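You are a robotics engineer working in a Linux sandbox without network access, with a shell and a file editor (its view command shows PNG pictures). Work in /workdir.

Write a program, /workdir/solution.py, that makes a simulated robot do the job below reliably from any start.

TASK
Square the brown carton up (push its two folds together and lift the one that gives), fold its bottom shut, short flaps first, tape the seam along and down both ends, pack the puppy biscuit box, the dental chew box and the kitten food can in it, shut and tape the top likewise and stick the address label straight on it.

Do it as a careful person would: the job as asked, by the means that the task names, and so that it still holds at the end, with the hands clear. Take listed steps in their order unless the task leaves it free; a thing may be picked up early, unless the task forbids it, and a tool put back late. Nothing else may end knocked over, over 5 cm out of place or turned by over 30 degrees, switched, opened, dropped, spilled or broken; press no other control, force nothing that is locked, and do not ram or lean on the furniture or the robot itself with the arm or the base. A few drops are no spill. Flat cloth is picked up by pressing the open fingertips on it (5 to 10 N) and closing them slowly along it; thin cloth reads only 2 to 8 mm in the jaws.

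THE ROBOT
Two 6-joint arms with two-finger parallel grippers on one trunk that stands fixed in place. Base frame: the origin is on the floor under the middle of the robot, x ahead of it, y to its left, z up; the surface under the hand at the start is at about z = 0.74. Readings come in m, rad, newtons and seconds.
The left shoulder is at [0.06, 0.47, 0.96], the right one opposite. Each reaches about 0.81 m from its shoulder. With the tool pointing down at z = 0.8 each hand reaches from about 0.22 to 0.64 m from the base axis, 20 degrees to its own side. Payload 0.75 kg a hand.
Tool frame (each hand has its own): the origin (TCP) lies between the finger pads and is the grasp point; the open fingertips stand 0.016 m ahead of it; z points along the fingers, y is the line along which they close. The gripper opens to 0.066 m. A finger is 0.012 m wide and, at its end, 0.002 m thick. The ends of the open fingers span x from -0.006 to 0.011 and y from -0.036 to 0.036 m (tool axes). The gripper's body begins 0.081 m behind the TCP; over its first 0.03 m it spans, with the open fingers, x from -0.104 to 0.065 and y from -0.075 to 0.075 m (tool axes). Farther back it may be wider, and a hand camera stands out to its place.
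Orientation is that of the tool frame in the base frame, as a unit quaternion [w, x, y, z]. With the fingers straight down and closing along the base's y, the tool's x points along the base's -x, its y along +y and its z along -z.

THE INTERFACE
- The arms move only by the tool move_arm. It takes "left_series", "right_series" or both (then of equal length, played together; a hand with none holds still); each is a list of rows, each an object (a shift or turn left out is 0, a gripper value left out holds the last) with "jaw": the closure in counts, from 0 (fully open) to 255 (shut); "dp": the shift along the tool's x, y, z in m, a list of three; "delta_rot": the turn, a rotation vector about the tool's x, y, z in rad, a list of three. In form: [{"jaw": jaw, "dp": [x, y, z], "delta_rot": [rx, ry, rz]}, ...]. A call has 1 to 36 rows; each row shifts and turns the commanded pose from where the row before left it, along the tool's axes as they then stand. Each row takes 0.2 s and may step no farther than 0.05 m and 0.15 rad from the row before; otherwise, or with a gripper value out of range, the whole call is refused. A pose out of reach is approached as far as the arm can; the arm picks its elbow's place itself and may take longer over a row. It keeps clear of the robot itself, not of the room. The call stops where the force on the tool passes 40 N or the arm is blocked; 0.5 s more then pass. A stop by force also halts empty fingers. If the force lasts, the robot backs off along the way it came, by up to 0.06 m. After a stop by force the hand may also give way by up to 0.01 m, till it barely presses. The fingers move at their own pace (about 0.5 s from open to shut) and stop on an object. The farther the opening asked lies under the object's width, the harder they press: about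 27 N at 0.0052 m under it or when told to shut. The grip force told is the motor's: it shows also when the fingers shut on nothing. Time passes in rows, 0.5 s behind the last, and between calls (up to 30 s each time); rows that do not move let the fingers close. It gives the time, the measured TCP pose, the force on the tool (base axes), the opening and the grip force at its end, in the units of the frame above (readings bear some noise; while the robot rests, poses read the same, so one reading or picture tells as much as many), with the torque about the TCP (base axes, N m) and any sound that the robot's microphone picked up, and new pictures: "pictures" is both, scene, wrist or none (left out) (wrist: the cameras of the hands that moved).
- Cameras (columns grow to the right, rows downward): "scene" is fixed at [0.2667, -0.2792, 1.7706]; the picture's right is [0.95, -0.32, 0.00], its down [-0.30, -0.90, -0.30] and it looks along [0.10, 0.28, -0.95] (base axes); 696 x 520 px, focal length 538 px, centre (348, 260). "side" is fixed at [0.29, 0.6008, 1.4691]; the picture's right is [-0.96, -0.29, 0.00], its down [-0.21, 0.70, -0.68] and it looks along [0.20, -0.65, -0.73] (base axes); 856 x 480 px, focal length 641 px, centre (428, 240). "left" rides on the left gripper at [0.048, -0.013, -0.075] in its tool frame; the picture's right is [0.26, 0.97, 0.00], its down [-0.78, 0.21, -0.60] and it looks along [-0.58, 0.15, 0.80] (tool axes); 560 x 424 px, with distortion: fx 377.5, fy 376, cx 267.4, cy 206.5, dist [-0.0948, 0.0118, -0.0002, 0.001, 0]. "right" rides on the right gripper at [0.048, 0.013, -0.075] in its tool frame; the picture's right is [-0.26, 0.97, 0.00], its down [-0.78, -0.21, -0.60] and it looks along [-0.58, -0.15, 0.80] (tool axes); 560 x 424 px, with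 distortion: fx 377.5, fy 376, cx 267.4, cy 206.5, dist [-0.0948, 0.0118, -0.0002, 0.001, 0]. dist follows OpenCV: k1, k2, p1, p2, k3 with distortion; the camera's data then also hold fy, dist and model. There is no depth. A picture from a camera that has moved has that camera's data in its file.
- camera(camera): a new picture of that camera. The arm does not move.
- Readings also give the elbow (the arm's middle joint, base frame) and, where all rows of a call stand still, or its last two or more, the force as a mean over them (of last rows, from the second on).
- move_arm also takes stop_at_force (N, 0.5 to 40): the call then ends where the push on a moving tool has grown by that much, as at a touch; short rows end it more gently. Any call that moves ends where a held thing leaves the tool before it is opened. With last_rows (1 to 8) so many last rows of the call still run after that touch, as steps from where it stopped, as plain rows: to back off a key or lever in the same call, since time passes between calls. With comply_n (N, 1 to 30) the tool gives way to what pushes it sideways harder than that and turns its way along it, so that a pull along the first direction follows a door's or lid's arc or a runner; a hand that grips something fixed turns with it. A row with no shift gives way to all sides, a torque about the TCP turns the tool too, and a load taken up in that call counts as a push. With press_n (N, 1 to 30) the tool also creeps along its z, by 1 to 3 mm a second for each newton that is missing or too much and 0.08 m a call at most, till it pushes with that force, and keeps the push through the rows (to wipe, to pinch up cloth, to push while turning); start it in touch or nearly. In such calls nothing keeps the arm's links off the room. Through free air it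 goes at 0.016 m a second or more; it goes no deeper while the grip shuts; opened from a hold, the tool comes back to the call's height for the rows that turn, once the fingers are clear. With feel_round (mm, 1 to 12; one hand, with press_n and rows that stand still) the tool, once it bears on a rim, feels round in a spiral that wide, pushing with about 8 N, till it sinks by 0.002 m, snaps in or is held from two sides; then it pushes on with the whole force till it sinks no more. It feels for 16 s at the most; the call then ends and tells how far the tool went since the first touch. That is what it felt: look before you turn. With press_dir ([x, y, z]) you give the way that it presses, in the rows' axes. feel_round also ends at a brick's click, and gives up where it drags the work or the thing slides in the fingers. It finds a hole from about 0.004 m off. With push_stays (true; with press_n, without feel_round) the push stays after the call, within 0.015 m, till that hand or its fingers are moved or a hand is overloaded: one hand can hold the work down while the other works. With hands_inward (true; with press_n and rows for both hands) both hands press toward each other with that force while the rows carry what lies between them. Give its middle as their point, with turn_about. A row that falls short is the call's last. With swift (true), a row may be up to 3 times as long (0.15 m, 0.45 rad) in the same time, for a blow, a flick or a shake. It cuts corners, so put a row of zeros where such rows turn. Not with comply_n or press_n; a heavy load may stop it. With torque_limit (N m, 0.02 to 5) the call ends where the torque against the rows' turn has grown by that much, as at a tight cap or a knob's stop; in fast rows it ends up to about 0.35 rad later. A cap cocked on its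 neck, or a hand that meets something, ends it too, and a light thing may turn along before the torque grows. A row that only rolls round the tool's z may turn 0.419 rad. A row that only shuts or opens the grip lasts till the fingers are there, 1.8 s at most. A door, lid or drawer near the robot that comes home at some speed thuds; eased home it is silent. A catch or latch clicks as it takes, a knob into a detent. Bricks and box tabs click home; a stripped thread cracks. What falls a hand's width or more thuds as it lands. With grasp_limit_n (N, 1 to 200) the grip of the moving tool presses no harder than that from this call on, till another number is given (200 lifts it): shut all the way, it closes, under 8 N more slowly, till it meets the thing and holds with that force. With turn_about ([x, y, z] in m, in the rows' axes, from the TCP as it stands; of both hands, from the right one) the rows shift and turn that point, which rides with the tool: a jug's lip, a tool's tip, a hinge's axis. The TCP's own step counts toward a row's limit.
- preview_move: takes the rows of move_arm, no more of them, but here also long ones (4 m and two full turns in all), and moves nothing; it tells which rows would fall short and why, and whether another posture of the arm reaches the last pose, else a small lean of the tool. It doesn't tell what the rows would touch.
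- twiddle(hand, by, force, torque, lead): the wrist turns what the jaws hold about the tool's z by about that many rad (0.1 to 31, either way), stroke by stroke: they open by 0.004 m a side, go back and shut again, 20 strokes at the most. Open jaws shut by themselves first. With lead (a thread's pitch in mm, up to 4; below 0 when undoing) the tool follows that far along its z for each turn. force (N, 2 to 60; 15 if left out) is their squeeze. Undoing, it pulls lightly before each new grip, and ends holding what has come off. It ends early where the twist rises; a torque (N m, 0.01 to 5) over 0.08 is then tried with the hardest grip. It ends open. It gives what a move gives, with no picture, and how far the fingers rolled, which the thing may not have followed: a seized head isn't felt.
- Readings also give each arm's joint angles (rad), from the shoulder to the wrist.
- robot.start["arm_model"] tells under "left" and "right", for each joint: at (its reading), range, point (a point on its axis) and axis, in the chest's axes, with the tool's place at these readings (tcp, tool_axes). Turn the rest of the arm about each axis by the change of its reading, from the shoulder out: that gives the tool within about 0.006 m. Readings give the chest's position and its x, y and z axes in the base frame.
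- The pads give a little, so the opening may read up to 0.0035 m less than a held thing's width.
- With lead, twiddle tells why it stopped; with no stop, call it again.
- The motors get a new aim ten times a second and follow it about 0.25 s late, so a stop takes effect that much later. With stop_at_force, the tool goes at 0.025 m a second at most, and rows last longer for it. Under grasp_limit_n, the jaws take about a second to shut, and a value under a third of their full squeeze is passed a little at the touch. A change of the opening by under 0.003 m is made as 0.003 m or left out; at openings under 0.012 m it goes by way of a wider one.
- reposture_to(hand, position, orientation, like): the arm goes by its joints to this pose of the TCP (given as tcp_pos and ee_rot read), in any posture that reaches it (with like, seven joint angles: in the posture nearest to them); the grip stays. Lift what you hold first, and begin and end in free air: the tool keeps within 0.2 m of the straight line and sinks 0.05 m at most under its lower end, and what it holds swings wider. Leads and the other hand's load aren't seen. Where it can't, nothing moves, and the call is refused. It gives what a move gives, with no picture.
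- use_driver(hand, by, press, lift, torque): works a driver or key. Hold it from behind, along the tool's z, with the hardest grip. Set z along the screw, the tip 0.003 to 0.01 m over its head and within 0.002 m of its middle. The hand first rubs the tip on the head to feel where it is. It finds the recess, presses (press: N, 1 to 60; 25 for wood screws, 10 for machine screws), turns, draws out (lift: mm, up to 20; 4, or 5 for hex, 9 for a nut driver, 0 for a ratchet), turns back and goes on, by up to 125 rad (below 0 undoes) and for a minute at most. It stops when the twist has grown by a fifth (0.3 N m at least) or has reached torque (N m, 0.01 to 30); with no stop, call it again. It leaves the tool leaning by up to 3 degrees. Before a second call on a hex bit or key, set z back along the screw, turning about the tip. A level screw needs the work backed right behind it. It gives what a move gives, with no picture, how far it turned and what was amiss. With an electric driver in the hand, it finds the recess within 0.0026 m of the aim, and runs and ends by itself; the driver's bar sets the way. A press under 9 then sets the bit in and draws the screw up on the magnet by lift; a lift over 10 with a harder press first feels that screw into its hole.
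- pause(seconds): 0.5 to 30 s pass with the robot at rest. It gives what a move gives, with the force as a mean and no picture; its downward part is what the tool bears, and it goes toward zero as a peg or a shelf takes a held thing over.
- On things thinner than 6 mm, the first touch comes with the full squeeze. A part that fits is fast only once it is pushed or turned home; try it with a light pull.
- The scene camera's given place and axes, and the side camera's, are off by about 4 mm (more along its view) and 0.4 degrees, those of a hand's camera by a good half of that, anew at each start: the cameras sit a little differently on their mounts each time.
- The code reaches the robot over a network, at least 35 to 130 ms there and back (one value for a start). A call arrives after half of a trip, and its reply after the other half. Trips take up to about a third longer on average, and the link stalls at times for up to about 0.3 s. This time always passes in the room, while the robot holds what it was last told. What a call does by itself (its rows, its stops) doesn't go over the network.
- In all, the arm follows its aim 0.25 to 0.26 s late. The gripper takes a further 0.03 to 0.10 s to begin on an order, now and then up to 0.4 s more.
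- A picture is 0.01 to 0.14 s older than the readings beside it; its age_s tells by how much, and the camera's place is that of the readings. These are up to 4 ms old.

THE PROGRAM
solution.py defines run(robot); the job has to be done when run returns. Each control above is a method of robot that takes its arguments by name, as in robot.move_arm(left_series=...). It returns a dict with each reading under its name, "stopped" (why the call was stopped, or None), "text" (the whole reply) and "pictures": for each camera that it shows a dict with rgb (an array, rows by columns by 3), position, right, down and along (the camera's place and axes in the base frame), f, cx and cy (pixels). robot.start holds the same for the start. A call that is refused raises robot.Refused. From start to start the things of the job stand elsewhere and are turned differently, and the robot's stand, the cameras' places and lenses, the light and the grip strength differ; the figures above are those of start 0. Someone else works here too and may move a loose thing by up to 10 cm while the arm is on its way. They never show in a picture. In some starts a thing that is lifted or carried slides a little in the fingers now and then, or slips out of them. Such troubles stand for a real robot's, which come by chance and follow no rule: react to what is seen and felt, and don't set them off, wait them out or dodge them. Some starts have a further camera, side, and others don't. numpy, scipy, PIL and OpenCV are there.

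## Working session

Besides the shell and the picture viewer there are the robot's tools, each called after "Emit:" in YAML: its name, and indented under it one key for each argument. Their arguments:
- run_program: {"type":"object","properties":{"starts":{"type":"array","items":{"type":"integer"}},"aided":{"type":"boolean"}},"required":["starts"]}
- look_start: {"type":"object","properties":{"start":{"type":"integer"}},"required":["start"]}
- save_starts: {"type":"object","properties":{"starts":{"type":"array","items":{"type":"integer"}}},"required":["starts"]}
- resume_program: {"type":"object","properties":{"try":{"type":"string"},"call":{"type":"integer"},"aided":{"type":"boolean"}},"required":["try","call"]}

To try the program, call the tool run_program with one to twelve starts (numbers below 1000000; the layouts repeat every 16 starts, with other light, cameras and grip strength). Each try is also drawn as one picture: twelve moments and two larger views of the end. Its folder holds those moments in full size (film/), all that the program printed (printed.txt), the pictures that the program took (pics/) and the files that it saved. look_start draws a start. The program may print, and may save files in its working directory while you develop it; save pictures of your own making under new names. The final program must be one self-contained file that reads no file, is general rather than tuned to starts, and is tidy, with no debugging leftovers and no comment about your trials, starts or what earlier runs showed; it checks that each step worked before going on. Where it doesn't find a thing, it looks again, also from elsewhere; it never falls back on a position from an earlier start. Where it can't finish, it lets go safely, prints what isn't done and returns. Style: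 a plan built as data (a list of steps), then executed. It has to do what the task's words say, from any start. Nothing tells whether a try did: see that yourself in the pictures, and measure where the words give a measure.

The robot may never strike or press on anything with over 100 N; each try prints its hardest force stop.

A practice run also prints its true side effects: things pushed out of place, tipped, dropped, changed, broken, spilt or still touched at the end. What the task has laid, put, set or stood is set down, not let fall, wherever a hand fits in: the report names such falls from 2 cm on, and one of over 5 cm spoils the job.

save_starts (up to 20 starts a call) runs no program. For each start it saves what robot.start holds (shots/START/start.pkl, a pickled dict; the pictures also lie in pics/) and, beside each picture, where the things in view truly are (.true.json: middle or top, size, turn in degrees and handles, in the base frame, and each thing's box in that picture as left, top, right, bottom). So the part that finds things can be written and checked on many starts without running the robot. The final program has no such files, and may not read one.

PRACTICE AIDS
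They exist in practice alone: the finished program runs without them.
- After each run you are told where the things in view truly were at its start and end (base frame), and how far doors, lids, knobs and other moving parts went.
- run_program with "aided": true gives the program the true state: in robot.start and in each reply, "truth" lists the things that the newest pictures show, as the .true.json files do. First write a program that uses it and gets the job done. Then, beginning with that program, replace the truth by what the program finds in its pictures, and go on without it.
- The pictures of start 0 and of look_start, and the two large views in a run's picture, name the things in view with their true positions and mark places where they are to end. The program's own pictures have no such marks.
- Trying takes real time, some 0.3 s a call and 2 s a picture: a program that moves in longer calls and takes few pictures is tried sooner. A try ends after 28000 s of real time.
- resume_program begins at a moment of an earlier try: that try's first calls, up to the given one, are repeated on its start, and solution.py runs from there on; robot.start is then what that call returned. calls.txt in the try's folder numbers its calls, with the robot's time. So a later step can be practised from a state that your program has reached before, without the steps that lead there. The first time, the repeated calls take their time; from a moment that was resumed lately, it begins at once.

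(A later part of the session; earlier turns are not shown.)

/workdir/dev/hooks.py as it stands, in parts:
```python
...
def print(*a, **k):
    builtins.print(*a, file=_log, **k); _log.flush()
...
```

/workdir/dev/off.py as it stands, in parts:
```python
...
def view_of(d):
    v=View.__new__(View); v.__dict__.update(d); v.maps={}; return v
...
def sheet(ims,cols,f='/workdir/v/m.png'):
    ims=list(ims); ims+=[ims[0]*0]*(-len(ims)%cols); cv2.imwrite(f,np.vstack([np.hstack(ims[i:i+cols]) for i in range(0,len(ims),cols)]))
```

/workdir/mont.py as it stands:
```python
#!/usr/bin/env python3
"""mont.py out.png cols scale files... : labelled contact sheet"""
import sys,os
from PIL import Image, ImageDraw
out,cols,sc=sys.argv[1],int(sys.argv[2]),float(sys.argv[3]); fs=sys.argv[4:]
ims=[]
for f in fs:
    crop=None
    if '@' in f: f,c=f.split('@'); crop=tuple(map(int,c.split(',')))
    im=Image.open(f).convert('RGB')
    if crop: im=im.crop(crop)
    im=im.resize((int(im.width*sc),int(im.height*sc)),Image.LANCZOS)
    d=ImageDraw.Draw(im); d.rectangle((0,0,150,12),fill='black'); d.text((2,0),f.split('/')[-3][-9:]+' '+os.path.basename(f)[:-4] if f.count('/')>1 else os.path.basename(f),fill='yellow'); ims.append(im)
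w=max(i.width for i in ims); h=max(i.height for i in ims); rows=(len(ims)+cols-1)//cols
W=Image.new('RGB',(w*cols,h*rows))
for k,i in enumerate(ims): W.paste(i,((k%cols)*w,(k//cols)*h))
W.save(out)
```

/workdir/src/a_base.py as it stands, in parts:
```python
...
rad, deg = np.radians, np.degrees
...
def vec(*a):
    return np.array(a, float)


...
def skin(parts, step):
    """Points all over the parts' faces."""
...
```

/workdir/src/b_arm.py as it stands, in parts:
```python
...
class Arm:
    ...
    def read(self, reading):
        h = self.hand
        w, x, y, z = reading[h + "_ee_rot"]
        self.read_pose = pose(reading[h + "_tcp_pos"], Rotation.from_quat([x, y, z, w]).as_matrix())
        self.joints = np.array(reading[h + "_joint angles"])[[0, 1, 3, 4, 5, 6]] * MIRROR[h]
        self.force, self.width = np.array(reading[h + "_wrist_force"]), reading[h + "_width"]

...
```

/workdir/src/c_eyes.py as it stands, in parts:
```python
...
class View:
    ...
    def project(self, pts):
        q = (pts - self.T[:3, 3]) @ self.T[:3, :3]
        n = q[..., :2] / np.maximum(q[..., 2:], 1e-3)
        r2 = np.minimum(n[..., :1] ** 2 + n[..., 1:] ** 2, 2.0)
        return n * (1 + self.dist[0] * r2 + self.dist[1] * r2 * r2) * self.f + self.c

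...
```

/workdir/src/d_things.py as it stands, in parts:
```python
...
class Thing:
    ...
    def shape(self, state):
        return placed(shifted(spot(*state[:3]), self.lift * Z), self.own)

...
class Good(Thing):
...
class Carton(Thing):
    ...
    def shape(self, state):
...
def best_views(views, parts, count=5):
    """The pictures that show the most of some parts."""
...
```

View /workdir/v/m.png

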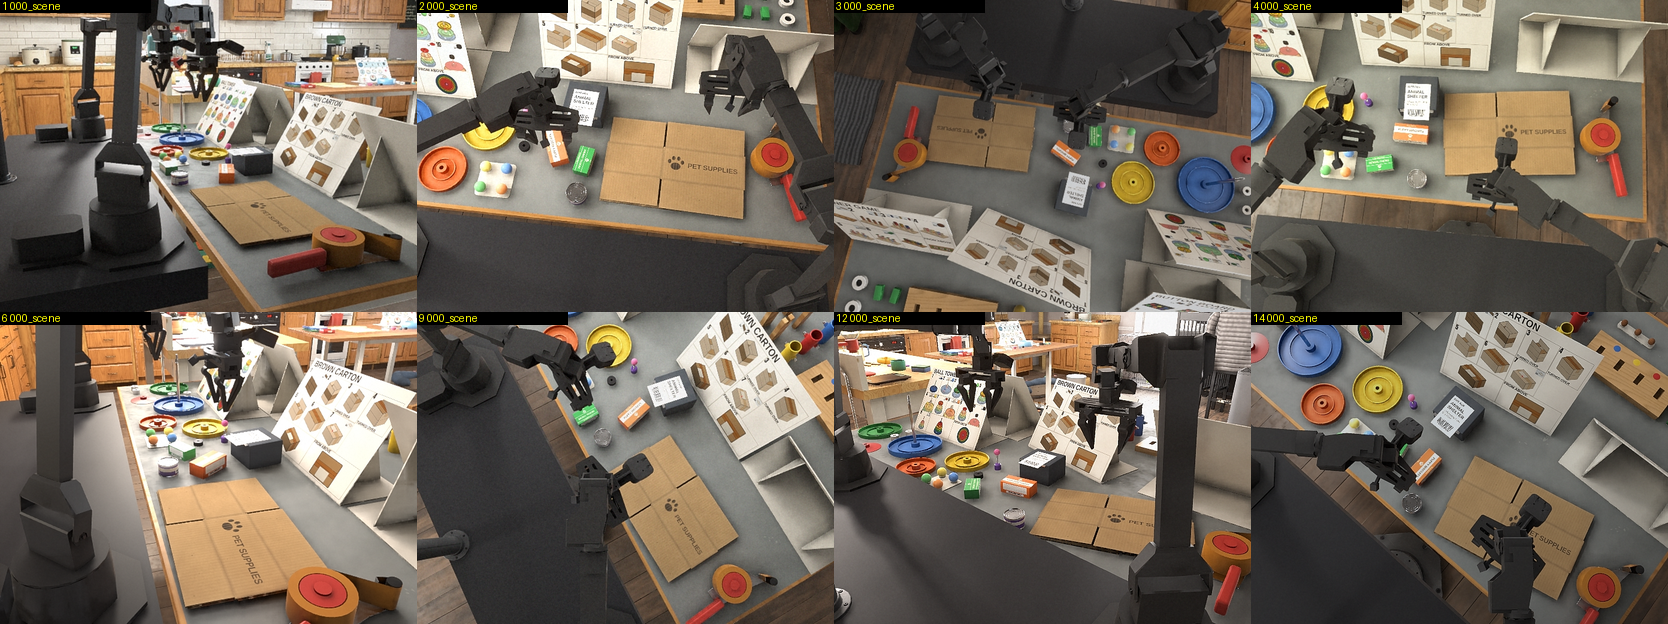

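```bash
cd /workdir && for e in e49 e50 e60 e61; do echo "#### $e"; cat exp/$e.py; done; for r in 07[0-9] 08[0-6]; do for d in runs/${r}_*; do echo $d $(sed -n '/^def main/,$p' $d/solution.py | sed -n 2,3p | cut -c1-90 | tr '\n' ' '); done; done
```

```text
#### e49
def main(b):
    b.go(left=up(b.left.goal,0,0.1,0))
    place(b,-Y,vec(0.41,-0.12,0.876),rad(-19),1.012)
    b.go(right=up(b.right.goal,0,-0.05,0.0),jaws={'right':0})
    K=kframe(b); print(K)
    def go(h,s,rows,tag):
        for a,p,f,k in rows: b.go(**{h:edge(K,s,a,p,back=k)},push={h:eforce(K,s,f,p)},speed=0.005)
        b.tell(tag,(h,))
    jgo(b,left=edge(K,1,0,4,out=0.04)); b.go(left=edge(K,1,0,4),speed=0.006)
    go('left',1,((0,4,6,.025),(12,4,12,.025),(24,4,14,.025)),'jam')
    def sp(e,z): return K@tip([e*0.055,-0.025,z],aim(-Z,x=Y))
    jgo(b,right=sp(-1,0.30)); b.go(right=[sp(-1,0.22),sp(1,0.215)])
    b.go('far',right=sp(1,0.175),push={'right':-4*Z},speed=0.005)
    b.go('up',right=sp(1,0.215),push={'right':0*Z},speed=0.008)
    b.go(right=sp(-1,0.215)); b.go('near',right=sp(-1,0.175),push={'right':-4*Z},speed=0.005)
    go('left',1,((35,4,10,.025),(45,4,8,.025)),'past')
    b.go(right=sp(-1,0.30),push={'right':0*Z}); b.go(right=up(b.right.goal,-0.04,-0.14,0))
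    rest=((55,12,7,.02),(65,22,6,.015),(78,35,6,0.008),(90,45,7,0.0))
    go('left',1,rest,'shut'); b.wait(5)
    go('left',1,((78,35,2,0.008),(65,22,0,.015),(50,15,0,.02),(35,15,0,.02)),'off'); b.go(left=up(b.left.goal,0,0.1,0.03))
    K=kframe(b)
    jgo(b,right=edge(K,-1,0,4,out=0.04)); b.go(right=edge(K,-1,0,4),speed=0.006)
    go('right',-1,((0,4,6,.025),(12,4,12,.025),(24,4,11,.025),(35,4,10,.025)),'35'); 
    go('right',-1,((45,4,8,.02),(55,20,7,.012),(65,30,6,.005)),'65'); b.cam('side')
    go('right',-1,((78,38,6,-0.005),(90,45,7,-0.012)),'shut'); b.wait(5)
    go('right',-1,((78,35,2,0.0),(65,22,0,.005),(50,15,0,.01),(35,15,0,.01)),'off'); b.go('',right=up(b.right.goal,0,-0.1,0.03))
    b.cam('side')
#### e50
def main(b):
    K=kframe(b); print(K)
    def go(h,s,rows,tag,al=0):
        for a,p,f,k in rows: b.go(**{h:edge(K,s,a,p,back=k,along=al)},push={h:eforce(K,s,f,p)},speed=0.005)
        b.tell(tag,(h,))
    go('left',1,((50,15,0,.02),(25,15,0,.03)),'off'); b.go(left=edge(K,1,30,15,out=0.02,along=-0.07))
    K=kframe(b)
    go('left',1,((45,10,5,.025),(55,12,7,.02),(65,22,6,.015),(78,32,6,0.008),(90,40,7,0.0)),'shut',-0.07); b.wait(5)
    go('left',1,((78,32,2,0.008),(65,22,0,.015),(50,15,0,.02),(35,15,0,.02)),'off',-0.07); b.go(left=up(b.left.goal,0,0.1,0.03))
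    K=kframe(b)
    jgo(b,right=edge(K,-1,0,4,out=0.04)); b.go(right=edge(K,-1,0,4),speed=0.006)
    go('right',-1,((0,4,6,.025),(12,4,12,.025),(24,4,11,.025),(35,4,10,.025)),'35'); 
    go('right',-1,((45,4,8,.02),(55,20,7,.012),(65,30,6,.005)),'65'); b.cam('side')
    go('right',-1,((78,38,6,-0.005),(90,45,7,-0.012)),'shut'); b.wait(5)
    go('right',-1,((78,35,2,0.0),(65,22,0,.005),(50,15,0,.01),(35,15,0,.01)),'off'); b.go('',right=up(b.right.goal,0,-0.1,0.03))
    b.cam('side')
#### e60
def main(b):
    K=b.mem['K']; H=b.mem['H']; t=Taper(b,K,H); t.off=vec(0.008,0.002,-0.006)
    for i in range(1,14):
        t.go(-0.19-0.01*i,0.12+0.004*i,20,learn=False)
        if 'snap' in b.reading['text']: break
        if i%3==0: b.cam('side')
    b.cam('side')
    b.go(left=up(b.left.goal,0,0.02,0.08),push={'left':0*Z}); b.go(right=up(b.right.goal,0,-0.1,0.15))
    look(b,'left',apply(K,[-0.24,0.12,0.30]),apply(K,[-0.124,0,0.16])); b.cam('side')
#### e61
def main(b):
    K=b.mem['K']
    b.go(push={'left':0*Z}); b.go(left=up(b.left.goal,0,0.02,0.08),speed=0.015); b.go(right=up(b.right.goal,0,-0.1,0.15),speed=0.015)
    b.cam('side','scene')
    look(b,'left',apply(K,[-0.24,0.12,0.30]),apply(K,[-0.124,0,0.16]))
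    look(b,'left',apply(K,[0.0,0.16,0.42]),apply(K,[0,0,0.19]))
runs/070_start0 K=kframe(b); print(K) def at(s,a,r=0.062,out=0.0,x=0.0):
runs/071_start0 K=kframe(b); print(K); t=-K[:3,0]; R=K[:3,:3] u=unit([0,0.326,-0.945]); G=pose([0.529,-0.401,1.048],np.column_stack([u,X,np.cross(u,
runs/072_start0 K,g,go=gunsetup(b) b.go(right=g(0.175,0.22,0),speed=0.012,turn=0.06)
runs/073_start0 K,g,go=gunsetup(b) b.go(right=g(0.175,0.14,-8),speed=0.012,turn=0.06)
runs/074_start0 b.mem['K']=kframe(b) H=getgun2(b)
runs/075_start0 K=b.mem['K']; H,d=gunpose(b); print(H,d); b.mem['H']=H; t=Taper(b,K,H) jgo(b,right=t.g(0.18,0.135,-6),speed=0.012,turn=0.06)
runs/076_start0 K=b.mem['K']; H=b.mem['H']; t=Taper(b,K,H); t.off=b.mem['off'].copy() b.go('left off',left=up(b.left.goal,0,0,0.03),push={'left':0*Z},speed=0.008)
runs/077_start0 K=b.mem['K']; H=b.mem['H']; t=Taper(b,K,H); t.off=vec(0,0.005,0) b.go('left off',left=up(b.left.goal,0,0,0.03),push={'left':0*Z},speed=0.008)
runs/078_start0 K=b.mem['K']; H=b.mem['H']; t=Taper(b,K,H); t.off=vec(0,0.005,0) b.go('left off',left=up(b.left.goal,0,0,0.03),push={'left':0*Z},speed=0.008)
runs/079_start0 K=b.mem['K']; H=b.mem['H']; t=Taper(b,K,H); t.off=vec(0.008,0.002,-0.006) for i in range(1,14):
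runs/080_start0 K=b.mem['K'] b.go(push={'left':0*Z}); b.go(left=up(b.left.goal,0,0.02,0.08),speed=0.015); b.go(righ
runs/081_start0 putgun(b) K=kframe(b); print(K)
runs/082_start0 K=kframe(b) tumble(b,K,0.089,0.102,0.087,math.pi,0.18)
runs/083_start0 K=kframe(b) tumble(b,K,0.089,0.105,0.083,math.pi,0.18,f=10,t0=8,tl_=8)
runs/084_start0 K=kframe(b); b.mem['K']=K; print(K) p=rad(30); R=aim(X*math.cos(p)-Z*math.sin(p),y=Z)
runs/085_start0 K=b.mem['K']; top=0.189; y=0.045 def L(x,z,p=30): p=rad(p); return K@tip([x,y,top+z],aim(X*math.cos(p)-Z*math.sin(p),y=
runs/086_start0 K=b.mem['K']; top=0.189; y=0.045; b.mem['R']=b.left.goal[:3,:3] def L(x,z,p=30): p=rad(p); return K@tip([x,y,top+z],aim(X*math.cos(p)-Z*math.sin(p),y=
```

```bash
cd /workdir && for r in 066 067 070 074 075 078 079 083; do echo "## $r"; cut -c1-190 runs/${r}_*/log.txt | grep -v '^      [lr] tip' | head -44; done
```

```text
## 066
[[ 0.934  0.358  0.     0.412]
 [-0.358  0.934  0.    -0.117]
 [-0.    -0.     1.     0.74 ]
 [ 0.     0.     0.     1.   ]]
[162] off t=407.9 C[0.386, -0.199, 0.876] yaw-21.0 tilt90 bbf=34.6 btf=1.6 bw=89.3 lbf=86.9 lw=90.7 rbf=84.7 rw=90.7 
[168] shut t=416.6 C[0.387, -0.175, 0.876] yaw-23.0 tilt90 bbf=86.9 btf=4.4 bw=89.5 lbf=96.8 lw=90.5 rbf=89.5 rw=90.5 
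[169] wait t=422.3 C[0.387, -0.175, 0.876] yaw-23.0 tilt90 bbf=87.3 btf=4.4 bw=89.5 lbf=97.6 lw=90.5 rbf=89.6 rw=90.5 
[173] off t=428.2 C[0.387, -0.175, 0.876] yaw-23.0 tilt90 bbf=49.9 btf=2.2 bw=90.1 lbf=87.2 lw=89.9 rbf=87.3 rw=89.9 
   TXT 175 right hand out of reach, approached as far as the arm can: row 27 (row 27: the arm can't take that pose from this posture; short by 0.005 m and 0.087 rad)
[175] STOP fell short t=436.1 C[0.387, -0.175, 0.876] yaw-23.0 tilt90 bbf=49.9 btf=2.2 bw=90.1 lbf=87.2 lw=89.9 rbf=87.3 rw=89.9 
FAIL fell short
## 067
[[ 0.923  0.385  0.     0.42 ]
 [-0.385  0.923  0.    -0.095]
 [-0.    -0.     1.     0.74 ]
 [ 0.     0.     0.     1.   ]]
[ 0.441 -0.05   2.287  2.113  0.895 -2.4  ]
[182] 35 t=456.4 C[0.383, -0.185, 0.876] yaw-23.0 tilt90 bbf=49.8 bw=90.1 fbf=42.8 ftf=7.0 lbf=87.2 lw=89.9 rbf=87.3 rw=89.9 
[185] 65 t=460.1 C[0.38, -0.191, 0.875] yaw-23.0 tilt89 bbf=49.8 bw=90.1 fbf=59.4 ftf=8.8 lbf=88.0 lw=89.9 rbf=87.9 rw=89.9 
[188] shut t=463.1 C[0.373, -0.207, 0.872] yaw-23.0 tilt83 bbf=49.8 bw=90.1 fbf=90.3 ftf=11.6 lbf=90.0 lw=89.9 rbf=90.0 rw=89.9 
[189] wait t=468.8 C[0.374, -0.207, 0.872] yaw-23.0 tilt83 bbf=49.8 bw=90.1 fbf=90.3 ftf=11.7 lbf=90.0 lw=89.9 rbf=90.0 rw=89.9 
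[193] off t=474.7 C[0.367, -0.215, 0.876] yaw-23.0 tilt90 bbf=40.1 bw=90.1 fbf=51.7 lbf=87.5 lw=89.9 rbf=87.4 rw=89.9 
[194]  t=477.1 C[0.367, -0.215, 0.876] yaw-23.0 tilt90 bbf=40.1 bw=90.1 fbf=51.7 lbf=87.5 lw=89.9 rbf=87.4 rw=89.9 
[202] wait t=494.1 C[0.367, -0.215, 0.876] yaw-23.0 tilt90 bbf=40.1 bw=90.1 fbf=51.7 lbf=87.5 lw=89.9 rbf=87.4 rw=89.9 
[203] lift t=497.4 C[0.367, -0.215, 0.876] yaw-23.0 tilt90 bbf=40.1 bw=90.1 fbf=51.7 lbf=87.5 lw=89.9 rbf=87.4 rw=89.9 
[204] wait t=499.0 C[0.367, -0.215, 0.876] yaw-23.0 tilt90 bbf=40.1 bw=90.1 fbf=51.7 lbf=87.5 lw=89.9 rbf=87.4 rw=89.9 
[205] turn t=506.8 C[0.367, -0.215, 0.876] yaw-23.0 tilt90 bbf=40.1 bw=90.1 fbf=51.7 lbf=87.5 lw=89.9 rbf=87.4 rw=89.9 
[206] wait t=508.5 C[0.367, -0.215, 0.876] yaw-23.0 tilt90 bbf=40.1 bw=90.1 fbf=51.7 lbf=87.5 lw=89.9 rbf=87.4 rw=89.9 
{'centre': [0.548, -0.371, 0.96], 'yaw': 89.0, 'tilt': 110, 'foot_top_z': [0.805, 1.115], 'handles': [[0.53, -0.402, 1.048]]}
[[-0.013  1.    -0.002  0.531]
 [ 0.258  0.006  0.966 -0.373]
 [ 0.966  0.012 -0.258  1.007]
 [ 0.     0.     0.     1.   ]]
## 070
[[ 0.921  0.391  0.     0.401]
 [-0.391  0.921  0.    -0.135]
 [ 0.    -0.     1.     0.74 ]
 [ 0.     0.     0.     1.   ]]
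[197]  t=482.6 C[0.367, -0.215, 0.876] yaw-23.0 tilt90 bbf=40.1 bw=90.1 fbf=51.7 lbf=87.5 lw=89.9 rbf=87.4 
[198] a40 t=484.5 C[0.367, -0.215, 0.876] yaw-23.0 tilt90 bbf=40.1 bw=90.1 fbf=51.7 lbf=87.5 lw=89.9 rbf=87.4 
[199] a55 t=485.7 C[0.367, -0.216, 0.876] yaw-23.0 tilt90 bbf=55.4 bw=90.1 fbf=54.3 lbf=87.7 lw=89.9 rbf=87.7 
[200] a70 t=486.9 C[0.367, -0.216, 0.876] yaw-23.0 tilt90 bbf=72.2 bw=90.1 fbf=72.4 lbf=88.7 lw=89.9 rbf=88.7 
[201] a82 t=488.2 C[0.367, -0.215, 0.876] yaw-23.0 tilt90 bbf=90.0 bw=90.1 fbf=87.1 lbf=89.7 lw=89.9 rbf=89.7 
[202] a90 t=489.2 C[0.367, -0.215, 0.876] yaw-23.0 tilt90 bbf=90.3 bw=90.1 fbf=90.3 lbf=90.0 lw=89.9 rbf=90.0 
[204] wait t=498.3 C[0.367, -0.215, 0.876] yaw-23.0 tilt90 bbf=90.3 bw=90.1 fbf=90.3 lbf=90.0 lw=89.9 rbf=90.0 
[205] left off t=501.3 C[0.367, -0.215, 0.876] yaw-23.0 tilt90 bbf=53.3 bw=90.1 fbf=90.3 lbf=90.0 lw=89.9 rbf=90.0 
[[ 0.921  0.391  0.     0.401]
 [-0.391  0.921  0.    -0.135]
 [ 0.    -0.     1.     0.74 ]
 [ 0.     0.     0.     1.   ]]
[209] over t=513.9 C[0.367, -0.215, 0.876] yaw-23.0 tilt90 bbf=53.3 bw=90.1 fbf=90.3 lbf=90.0 lw=89.9 rbf=90.0 
[210] on t=516.0 C[0.367, -0.215, 0.876] yaw-23.0 tilt90 bbf=53.3 bw=90.1 fbf=90.3 lbf=90.0 lw=89.9 rbf=90.0 
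[211] 0.225 t=517.4 C[0.367, -0.215, 0.876] yaw-23.0 tilt90 bbf=53.4 bw=90.1 fbf=90.3 lbf=90.0 lw=89.9 rbf=90.0 
[212] 0.21 t=518.8 C[0.367, -0.216, 0.876] yaw-23.0 tilt90 bbf=71.2 bw=90.1 fbf=90.3 lbf=90.0 lw=89.9 rbf=90.0 
[213] 0.192 t=520.5 C[0.366, -0.218, 0.876] yaw-23.0 tilt90 bbf=90.3 btf=-1.6 bw=90.1 fbf=90.3 ftf=2.8 lbf=90.0 lw=89.9 rbf=90.0 
[214] 0.192 t=521.9 C[0.365, -0.218, 0.876] yaw-23.0 tilt90 bbf=90.3 btf=-1.7 bw=90.1 fbf=90.3 ftf=2.9 lbf=90.0 lw=89.9 rbf=90.0 
[215] right off t=523.3 C[0.365, -0.218, 0.876] yaw-23.0 tilt90 bbf=90.3 btf=-1.7 bw=90.1 fbf=90.3 ftf=2.9 lbf=90.0 lw=89.9 rbf=90.0 
[225] wait t=541.1 C[0.365, -0.218, 0.876] yaw-23.0 tilt90 bbf=90.3 btf=-1.6 bw=90.1 fbf=90.3 ftf=2.8 lbf=90.0 lw=89.9 rbf=90.0 
[226] lift t=544.3 C[0.365, -0.218, 0.876] yaw-23.0 tilt90 bbf=90.3 btf=-1.6 bw=90.1 fbf=90.3 ftf=2.8 lbf=90.0 lw=89.9 rbf=90.0 
[227] wait t=545.9 C[0.365, -0.218, 0.876] yaw-23.0 tilt90 bbf=90.3 btf=-1.6 bw=90.1 fbf=90.3 ftf=2.8 lbf=90.0 lw=89.9 rbf=90.0 
[228] turn t=553.8 C[0.365, -0.218, 0.876] yaw-23.0 tilt90 bbf=90.3 btf=-1.6 bw=90.1 fbf=90.3 ftf=2.8 lbf=90.0 lw=89.9 rbf=90.0 
[229] wait t=555.4 C[0.365, -0.218, 0.876] yaw-23.0 tilt90 bbf=90.3 btf=-1.6 bw=90.1 fbf=90.3 ftf=2.8 lbf=90.0 lw=89.9 rbf=90.0 
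{'centre': [0.547, -0.371, 0.959], 'yaw': 90.0, 'tilt': 109, 'foot_top_z': [0.805, 1.114], 'handles': [[0.529, -0.401, 1.048]]}
[[-0.012  1.    -0.004  0.53 ]
 [ 0.262  0.007  0.965 -0.373]
 [ 0.965  0.011 -0.262  1.007]
 [ 0.     0.     0.     1.   ]]
## 074
[220] at t=545.1 C[0.365, -0.218, 0.876] yaw-23.0 tilt90 bbf=90.3 btf=-1.7 bw=90.1 fbf=90.3 ftf=2.8 lbf=90.0 lw=89.9 rbf=90.0 rw=89.9 
[-0.3    0.454  2.431  2.575  0.469  0.213]
h[-0.037  0.002 -0.04 ] d[ 0.071 -0.018  0.06 ] theta 40.0
[225] wait t=551.8 C[0.365, -0.218, 0.876] yaw-23.0 tilt90 bbf=90.3 btf=-1.7 bw=90.1 fbf=90.3 ftf=2.8 lbf=90.0 lw=89.9 rbf=90.0 rw=89.9 
h[-0.028  0.002 -0.045] d[ 0.061 -0.016  0.071] theta 49.5
[226] lift t=556.4 C[0.365, -0.218, 0.876] yaw-23.0 tilt90 bbf=90.3 btf=-1.7 bw=90.1 fbf=90.3 ftf=2.8 lbf=90.0 lw=89.9 rbf=90.0 rw=89.9 
[227] wait t=558.1 C[0.365, -0.218, 0.876] yaw-23.0 tilt90 bbf=90.3 btf=-1.7 bw=90.1 fbf=90.3 ftf=2.8 lbf=90.0 lw=89.9 rbf=90.0 rw=89.9 
h[-0.027  0.002 -0.044] d[ 0.06  -0.016  0.071] theta 49.7
[232] turn t=585.0 C[0.365, -0.218, 0.876] yaw-22.0 tilt90 bbf=90.3 btf=-1.6 bw=90.1 fbf=90.3 ftf=2.8 lbf=90.0 lw=89.9 rbf=90.0 
[233] wait t=586.6 C[0.365, -0.218, 0.876] yaw-22.0 tilt90 bbf=90.3 btf=-1.6 bw=90.1 fbf=90.3 ftf=2.8 lbf=90.0 lw=89.9 rbf=90.0 
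h[-0.022 -0.    -0.045] d[ 0.061 -0.016  0.071] theta 49.2 {'centre': [0.549, -0.378, 0.978], 'yaw': 89.0, 'tilt': 99, 'foot_top_z': [0.821, 1.134], 'handles': [[0.532, -0.393, 1.07]]} [[ 0.
 [-0.643 -0.005  0.766 -0.373]
 [-0.766 -0.008 -0.643  1.024]
 [ 0.     0.     0.     1.   ]]
## 075
[[ 0.653  0.     0.757  0.049]
 [-0.    -1.    -0.     0.   ]
 [ 0.757  0.    -0.653 -0.013]
 [ 0.     0.     0.     1.   ]] [ 0.061 -0.016  0.071]
[235] x0.145 z0.135 l-6 f0 e[ 1. -1.  8.] off[0. 1. 0.] F[ 7.  5. -2.] slip w0.3 v0.3
   TXT 236 heard: rip
[236] x0.137 z0.135 l-6 f5 e[-4.  2.  9.] off[-4. -1.  0.] F[10.  5. -3.] slip w1.6 v0.1
[237] x0.137 z0.135 l-6 f5 e[-6. -0.  7.] off[-6. -1.  0.] F[10.  5. -2.] slip w2.5 v0.1
   TXT 238 heard: rip
[238] x0.137 z0.145 l-6 f5 e[-9.  2.  9.] off[-9. -2.  0.] F[ 4.  0. -6.] slip w3.4 v0.0
[239] x0.137 z0.155 l-6 f5 e[-11.  -1.   8.] off[-11.  -1.   0.] F[ 5.  0. -6.] slip w3.8 v0.4
   TXT 240 heard: rip
[240] x0.137 z0.165 l-6 f5 e[-13.  -2.   6.] off[-13.   0.   0.] F[ 5. -0. -7.] slip w4.9 v-0.2
[241] x0.137 z0.175 l-6 f5 e[-14.   0.   2.] off[-14.   0.   0.] F[-1. -4. -8.] slip w4.7 v0.0
[242] x0.137 z0.183 l-6 f5 e[-14.  -0.   2.] off[-14.   0.   0.] F[-1. -4. -8.] slip w4.8 v-0.0
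   TXT 244 heard: rip
[244] x0.135 z0.194 l0 f5 e[-36.   7.   6.] off[-14.  -5.   0.] F[ 6.  5. -0.] slip w-0.0 v0.3
[245] x0.132 z0.199 l6 f5 e[-31.  -1.   2.] off[-14.  -4.   0.] F[ 4.  4. -0.] slip w-0.5 v0.4
[246] x0.128 z0.201 l12 f5 e[-25.  -4.  -1.] off[-14.  -1.   0.] F[3. 4. 0.] slip w0.1 v0.9
[247] x0.120 z0.202 l15 f8 e[-17.  -5.  -1.] off[-14.   2.  -1.] F[3. 3. 2.] slip w-0.5 v0.8
   TXT 248 heard: rip
[248] x0.110 z0.202 l19 f8 e[-14.  -4.  -1.] off[-14.   5.  -1.] F[3. 2. 4.] slip w0.1 v0.3
[249] x0.100 z0.202 l22 f8 e[-13.  -0.   1.] off[-14.   5.   1.] F[3. 3. 2.] slip w-0.4 v0.9
   TXT 250 heard: rip
[250] x0.080 z0.202 l22 f8 e[-14.   0.  -0.] off[-14.   5.  -0.] F[2. 3. 2.] slip w-0.2 v0.8
   TXT 251 heard: rip
[251] x0.060 z0.202 l22 f8 e[-14.  -1.  -0.] off[-14.   6.  -0.] F[3. 3. 2.] slip w0.0 v0.0
   TXT 252 heard: rip
[252] x0.040 z0.202 l22 f8 e[-11.   0.  -0.] off[-14.   6.  -0.] F[3. 2. 3.] slip w0.2 v0.7
   TXT 253 heard: rip
[253] x0.020 z0.202 l22 f8 e[-13.   2.  -0.] off[-14.   5.  -0.] F[2. 4. 2.] slip w0.1 v0.3
   TXT 254 heard: rip
[254] x0.000 z0.202 l22 f8 e[-14.  -1.  -1.] off[-14.   6.  -1.] F[2. 4. 3.] slip w-0.4 v0.7
   TXT 255 heard: rip
[255] x-0.020 z0.202 l22 f8 e[-13.   0.  -0.] off[-14.   5.  -0.] F[2. 2. 2.] slip w-0.3 v0.8
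## 078
[256] left off t=626.4 C[0.366, -0.216, 0.876] yaw-22.0 tilt90 bbf=90.3 bw=90.1 fbf=90.3 lbf=90.0 lw=89.9 rbf=90.0 
[263] left on t=644.3 C[0.366, -0.216, 0.876] yaw-22.0 tilt90 bbf=90.3 bw=90.1 fbf=90.2 lbf=90.0 lw=89.9 rbf=90.0 rw=89.9 
   TXT 264 heard: rip
[264] x-0.050 z0.202 l22 f8 e[ 0. -1. -1.] off[-0.  6. -1.] F[1. 4. 1.] slip w0.2 v0.3
   TXT 265 heard: rip
[265] x-0.070 z0.202 l26 f8 e[ 3.  1. -0.] off[-0.  5. -0.] F[2. 1. 3.] slip w-0.2 v0.0
   TXT 266 heard: rip
[266] x-0.090 z0.202 l32 f8 e[ 5.  2. -3.] off[-0.  4. -3.] F[1. 0. 4.] slip w1.2 v0.0
[267] x-0.105 z0.202 l40 f8 e[ 5.  1. -3.] off[-0.  3. -3.] F[ 1. -0.  5.] slip w2.2 v0.0
   TXT 268 heard: rip
[268] x-0.118 z0.202 l48 f8 e[ 4. -1. -6.] off[-0.  4. -6.] F[ 2. -2.  2.] slip w2.8 v0.3
[270] x-0.128 z0.201 l54 f5 e[-1.  2. -8.] off[-0.  3. -6.] F[ 1. -3. -2.] slip w0.8 v0.0
[271] x-0.133 z0.198 l62 f5 e[  1.  -2. -12.] off[-0.  4. -6.] F[-2.  1. -4.] slip w-0.5 v0.2
[272] x-0.136 z0.193 l69 f5 e[ 4.  1. -8.] off[-0.  3. -6.] F[-1. -2. -5.] slip w-1.0 v0.1
[273] x-0.137 z0.185 l72 f5 e[ 4.  1. -3.] off[ 4.  3. -6.] F[-5.  1. -2.] slip w-1.1 v0.0
   TXT 274 heard: rip
[274] x-0.137 z0.175 l72 f5 e[ 6.  1. -2.] off[ 6.  2. -6.] F[-6.  1. -3.] slip w-2.0 v0.2
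[275] x-0.137 z0.165 l72 f5 e[ 7.  1. -2.] off[ 7.  2. -6.] F[-6. -0. -2.] slip w-2.3 v0.7
   TXT 276 heard: rip
[276] x-0.137 z0.155 l72 f5 e[ 7. -0. -2.] off[ 7.  2. -6.] F[-6.  0. -1.] slip w-2.8 v0.6
[277] x-0.137 z0.145 l72 f5 e[ 7. -0. -3.] off[ 7.  2. -6.] F[-6. -1. -2.] slip w-2.7 v0.1
[278] x-0.137 z0.135 l72 f5 e[ 7. -0. -2.] off[ 7.  2. -6.] F[-6. -0. -2.] slip w-2.8 v0.6
[279] x-0.137 z0.125 l72 f5 e[ 8.  0. -2.] off[ 8.  2. -6.] F[-6.  0. -2.] slip w-2.8 v-0.3
[282] x-0.137 z0.125 l60 f4 e[12.  1.  0.] off[ 8.  2. -6.] F[-6.  3. -5.] slip w-3.6 v-0.1
[283] x-0.137 z0.125 l50 f4 e[14. -2. -0.] off[ 8.  2. -6.] F[-4.  3. -6.] slip w-3.6 v0.4
[284] x-0.137 z0.125 l42 f4 e[12.  3.  4.] off[ 8.  2. -6.] F[-5.  3. -4.] slip w-4.0 v0.8
[286] x-0.139 z0.124 l35 f4 e[7. 5. 6.] off[ 8.  2. -6.] F[-6.  3. -2.] slip w-3.7 v1.0
[287] x-0.142 z0.122 l28 f4 e[4. 6. 8.] off[ 8.  2. -6.] F[-7.  0. -0.] slip w-3.8 v1.5
[289] x-0.145 z0.120 l20 f4 e[ 1. 13. 15.] off[ 8.  2. -6.] F[-7. -0.  0.] slip w-3.5 v2.6
[290] x-0.145 z0.110 l20 f4 e[-4. 20. 17.] off[ 8.  2. -6.] F[-10.  -1.  12.] slip w-5.4 v3.8
[291] x-0.145 z0.100 l20 f4 e[-8. 25. 23.] off[ 8.  2. -6.] F[-13.   0.  16.] slip w-5.6 v4.8
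[293] x-0.190 z0.120 l20 f0 e[ 7.  3. -3.] off[ 8.  2. -6.] F[ 1. -4. -4.] slip w-4.1 v0.0
## 079
[294] x-0.200 z0.124 l20 f0 e[ 8.  4. -3.] off[ 8.  2. -6.] F[ 1. -4. -5.] slip w-4.4 v0.3
[295] x-0.210 z0.128 l20 f0 e[ 7.  5. -2.] off[ 8.  2. -6.] F[ 0. -3. -4.] slip w-3.6 v0.2
   TXT 296 heard: snap
[296] x-0.220 z0.132 l20 f0 e[ 7.  4. -3.] off[ 8.  2. -6.] F[ 2. -3. -5.] slip w-4.6 v-0.2
## 083
[319] squeeze t=764.2 C[0.364, -0.215, 0.877] yaw-24.0 tilt90 bbf=90.3 bw=90.1 fbf=90.1 lbf=90.0 lw=89.9 rbf=90.0 rw=89.9 
pivotL [  2. -91. -31.] pivotR [ -0.  87. -32.] ex[-0.912  0.411  0.   ] ez[0. 0. 1.]
pivotL [  2. -89. -31.] pivotR [ -0.  87. -31.] ex[-0.915  0.402 -0.008] ez[0.002 0.024 1.   ]
pivotL [  0. -89. -29.] pivotR [  1.  86. -31.] ex[-0.466  0.192  0.863] ez[ 0.803 -0.316  0.505]
pivotL [ -1. -89. -27.] pivotR [  0.  87. -34.] ex[ 0.452 -0.193  0.871] ez[ 0.818 -0.299 -0.491]
pivotL [  1. -88. -26.] pivotR [ -1.  90. -33.] ex[ 0.913 -0.407  0.021] ez[ 0.031  0.018 -0.999]
FAIL the left arm cannot reach [ 0.441 -0.038  0.825]
```

```bash
cd /workdir && ls runs/080_start0/pics runs/079_start0/pics runs/078_start0/pics | grep png | tr '\n' ' '; ./mont.py v/m.png 3 0.75 $(ls runs/078_start0/pics/*side.png | tail -4 | head -3) $(ls runs/080_start0/pics/*.png | tail -4 | grep -v scene)
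```

```text
338_side.png 349_side.png 350_scene.png 354_side.png 357_side.png 361_side.png 363_side.png 364_scene.png 368_side.png 371_side.png 372_scene.png 374_left.png 376_left.png 
```

View /workdir/v/m.png

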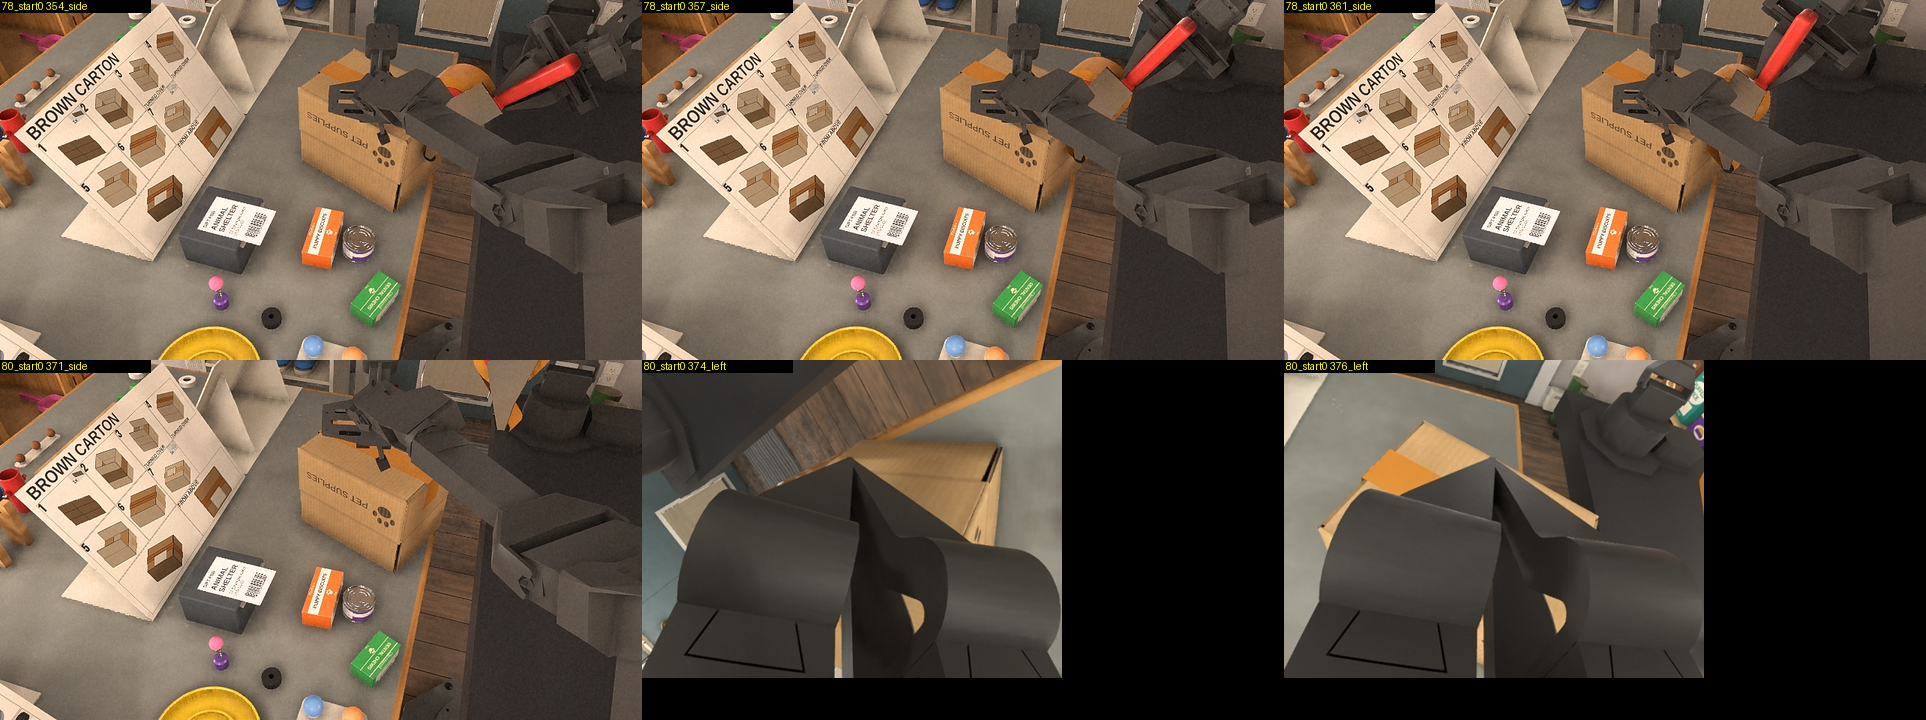

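```bash
cd /workdir && ls /tmp/cal*.pkl && cat > /tmp/a.py <<'E'
exec(open('/workdir/dev/off.py').read())
ims=[]
for n in (1,2,4,12):
    V,T,P=pickle.load(open(f'/tmp/cal{n}.pkl','rb')); V=[view_of(v) for v in V]
    for name,size,col in (('puppy biscuit box',(0.105,0.052,0.038),'orange+white'),('kitten food can',(0.056,0.056,0.038),'purple+white')):
        g=Good(name,size,col,0.1); t=T[name]; g.state=vec(*t['centre'][:2],rad(t['yaw']))
        for v in best_views(V,g.parts)[:3]:
            px=v.project(skin(g.parts,0.02)); c=px.mean(0); r=np.abs(px-c).max()+8; s=120/r
            ims.append(cv2.warpAffine(v.rgb[...,::-1],np.array([[s,0,120-c[0]*s],[0,s,120-c[1]*s]]),(240,240)))
            q=v.project(skin(g.parts,0.006)).astype(int); q=q[(q>=0).all(1)&(q<v.rgb.shape[1::-1]).all(1)]
            L=np.log(v.rgb[q[:,1],q[:,0]]+8.); a,b=L[:,0]-L[:,1],L[:,1]-L[:,2]; m=(a>0.2) if 'box' in name else (b<-0.12)
            print(n,name[:5],v.camera,m.mean().round(2),np.percentile(a[m],(10,50,90)).round(2),np.percentile(b[m],(10,50,90)).round(2))
sheet(ims,6)
E
python3 /tmp/a.py
```

```text
/tmp/cal1.pkl
/tmp/cal12.pkl
/tmp/cal2.pkl
/tmp/cal4.pkl
1 puppy left 0.53 [0.3  0.41 0.56] [0.29 0.49 0.64]
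1 puppy left 0.58 [0.25 0.36 0.54] [0.27 0.43 0.59]
1 puppy right 0.59 [0.29 0.41 0.71] [0.29 0.5  0.73]
1 kitte left 0.16 [0.08 0.22 0.37] [-0.68 -0.38 -0.16]
1 kitte left 0.09 [0.05 0.12 0.27] [-0.52 -0.22 -0.13]
1 kitte left 0.15 [0.07 0.14 0.34] [-0.65 -0.31 -0.16]
2 puppy left 0.46 [0.27 0.39 0.41] [0.29 0.52 0.55]
2 puppy left 0.46 [0.27 0.38 0.44] [0.24 0.5  0.54]
2 puppy left 0.42 [0.25 0.38 0.59] [0.26 0.5  0.76]
2 kitte left 0.06 [0.05 0.07 0.12] [-0.28 -0.17 -0.13]
2 kitte left 0.1 [0.07 0.14 0.3 ] [-0.6  -0.3  -0.15]
2 kitte left 0.08 [0.05 0.09 0.2 ] [-0.42 -0.22 -0.14]
4 puppy left 0.55 [0.26 0.4  0.53] [0.27 0.49 0.64]
4 puppy left 0.4 [0.32 0.51 0.6 ] [0.35 0.6  0.76]
4 puppy left 0.44 [0.27 0.38 0.44] [0.29 0.45 0.54]
4 kitte left 0.11 [0.12 0.2  0.34] [-0.53 -0.24 -0.15]Traceback (most recent call last):
  File "/tmp/a.py", line 12, in <module>
    print(n,name[:5],v.camera,m.mean().round(2),np.percentile(a[m],(10,50,90)).round(2),np.percentile(b[m],(10,50,90)).round(2))
                                                ~~~~~~~~~~~~~^^^^^^^^^^^^^^^^^
    return _quantile_unchecked(
        a, q, axis, out, overwrite_input, method, keepdims, weights)
    return _ureduce(a,
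                    func=_quantile_ureduce_func,
    ...<5 lines>...
                    overwrite_input=overwrite_input,
                    method=method)
    r = func(a, **kwargs)
    result = _quantile(arr,
                       quantiles=q,
    ...<2 lines>...
                       out=out,
                       weights=wgt)
    slices_having_nans = np.isnan(arr[-1, ...])
                                  ~~~^^^^^^^^^
IndexError: index -1 is out of bounds for axis 0 with size 0
```

View /workdir/v/m.png

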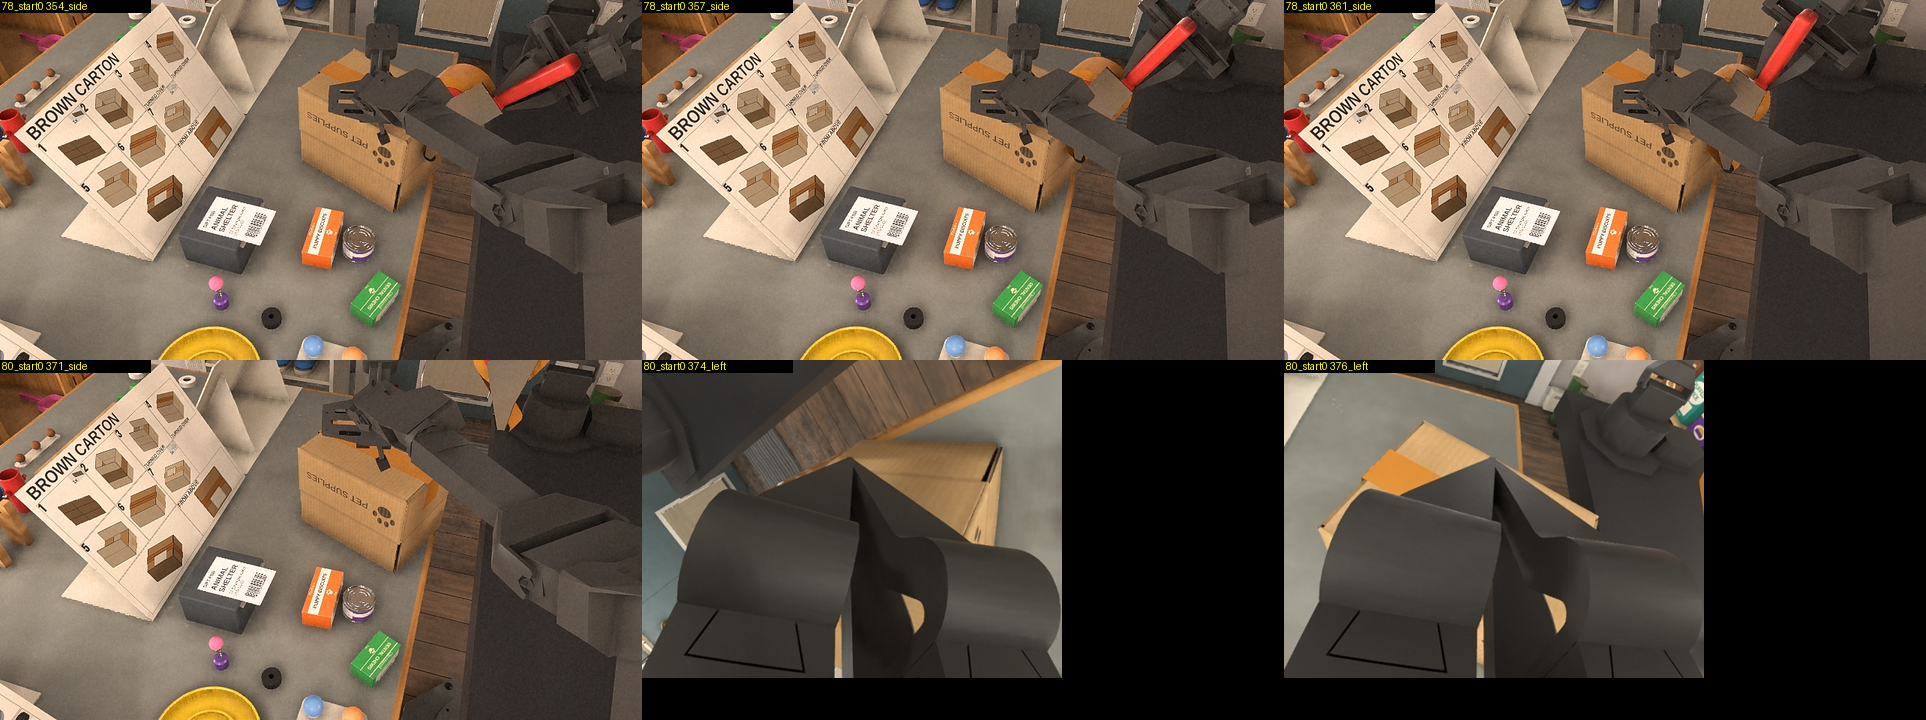

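```bash
cd /workdir && sed -i '/np.percentile/d' /tmp/a.py && python3 /tmp/a.py
```

```text
(no output)
```

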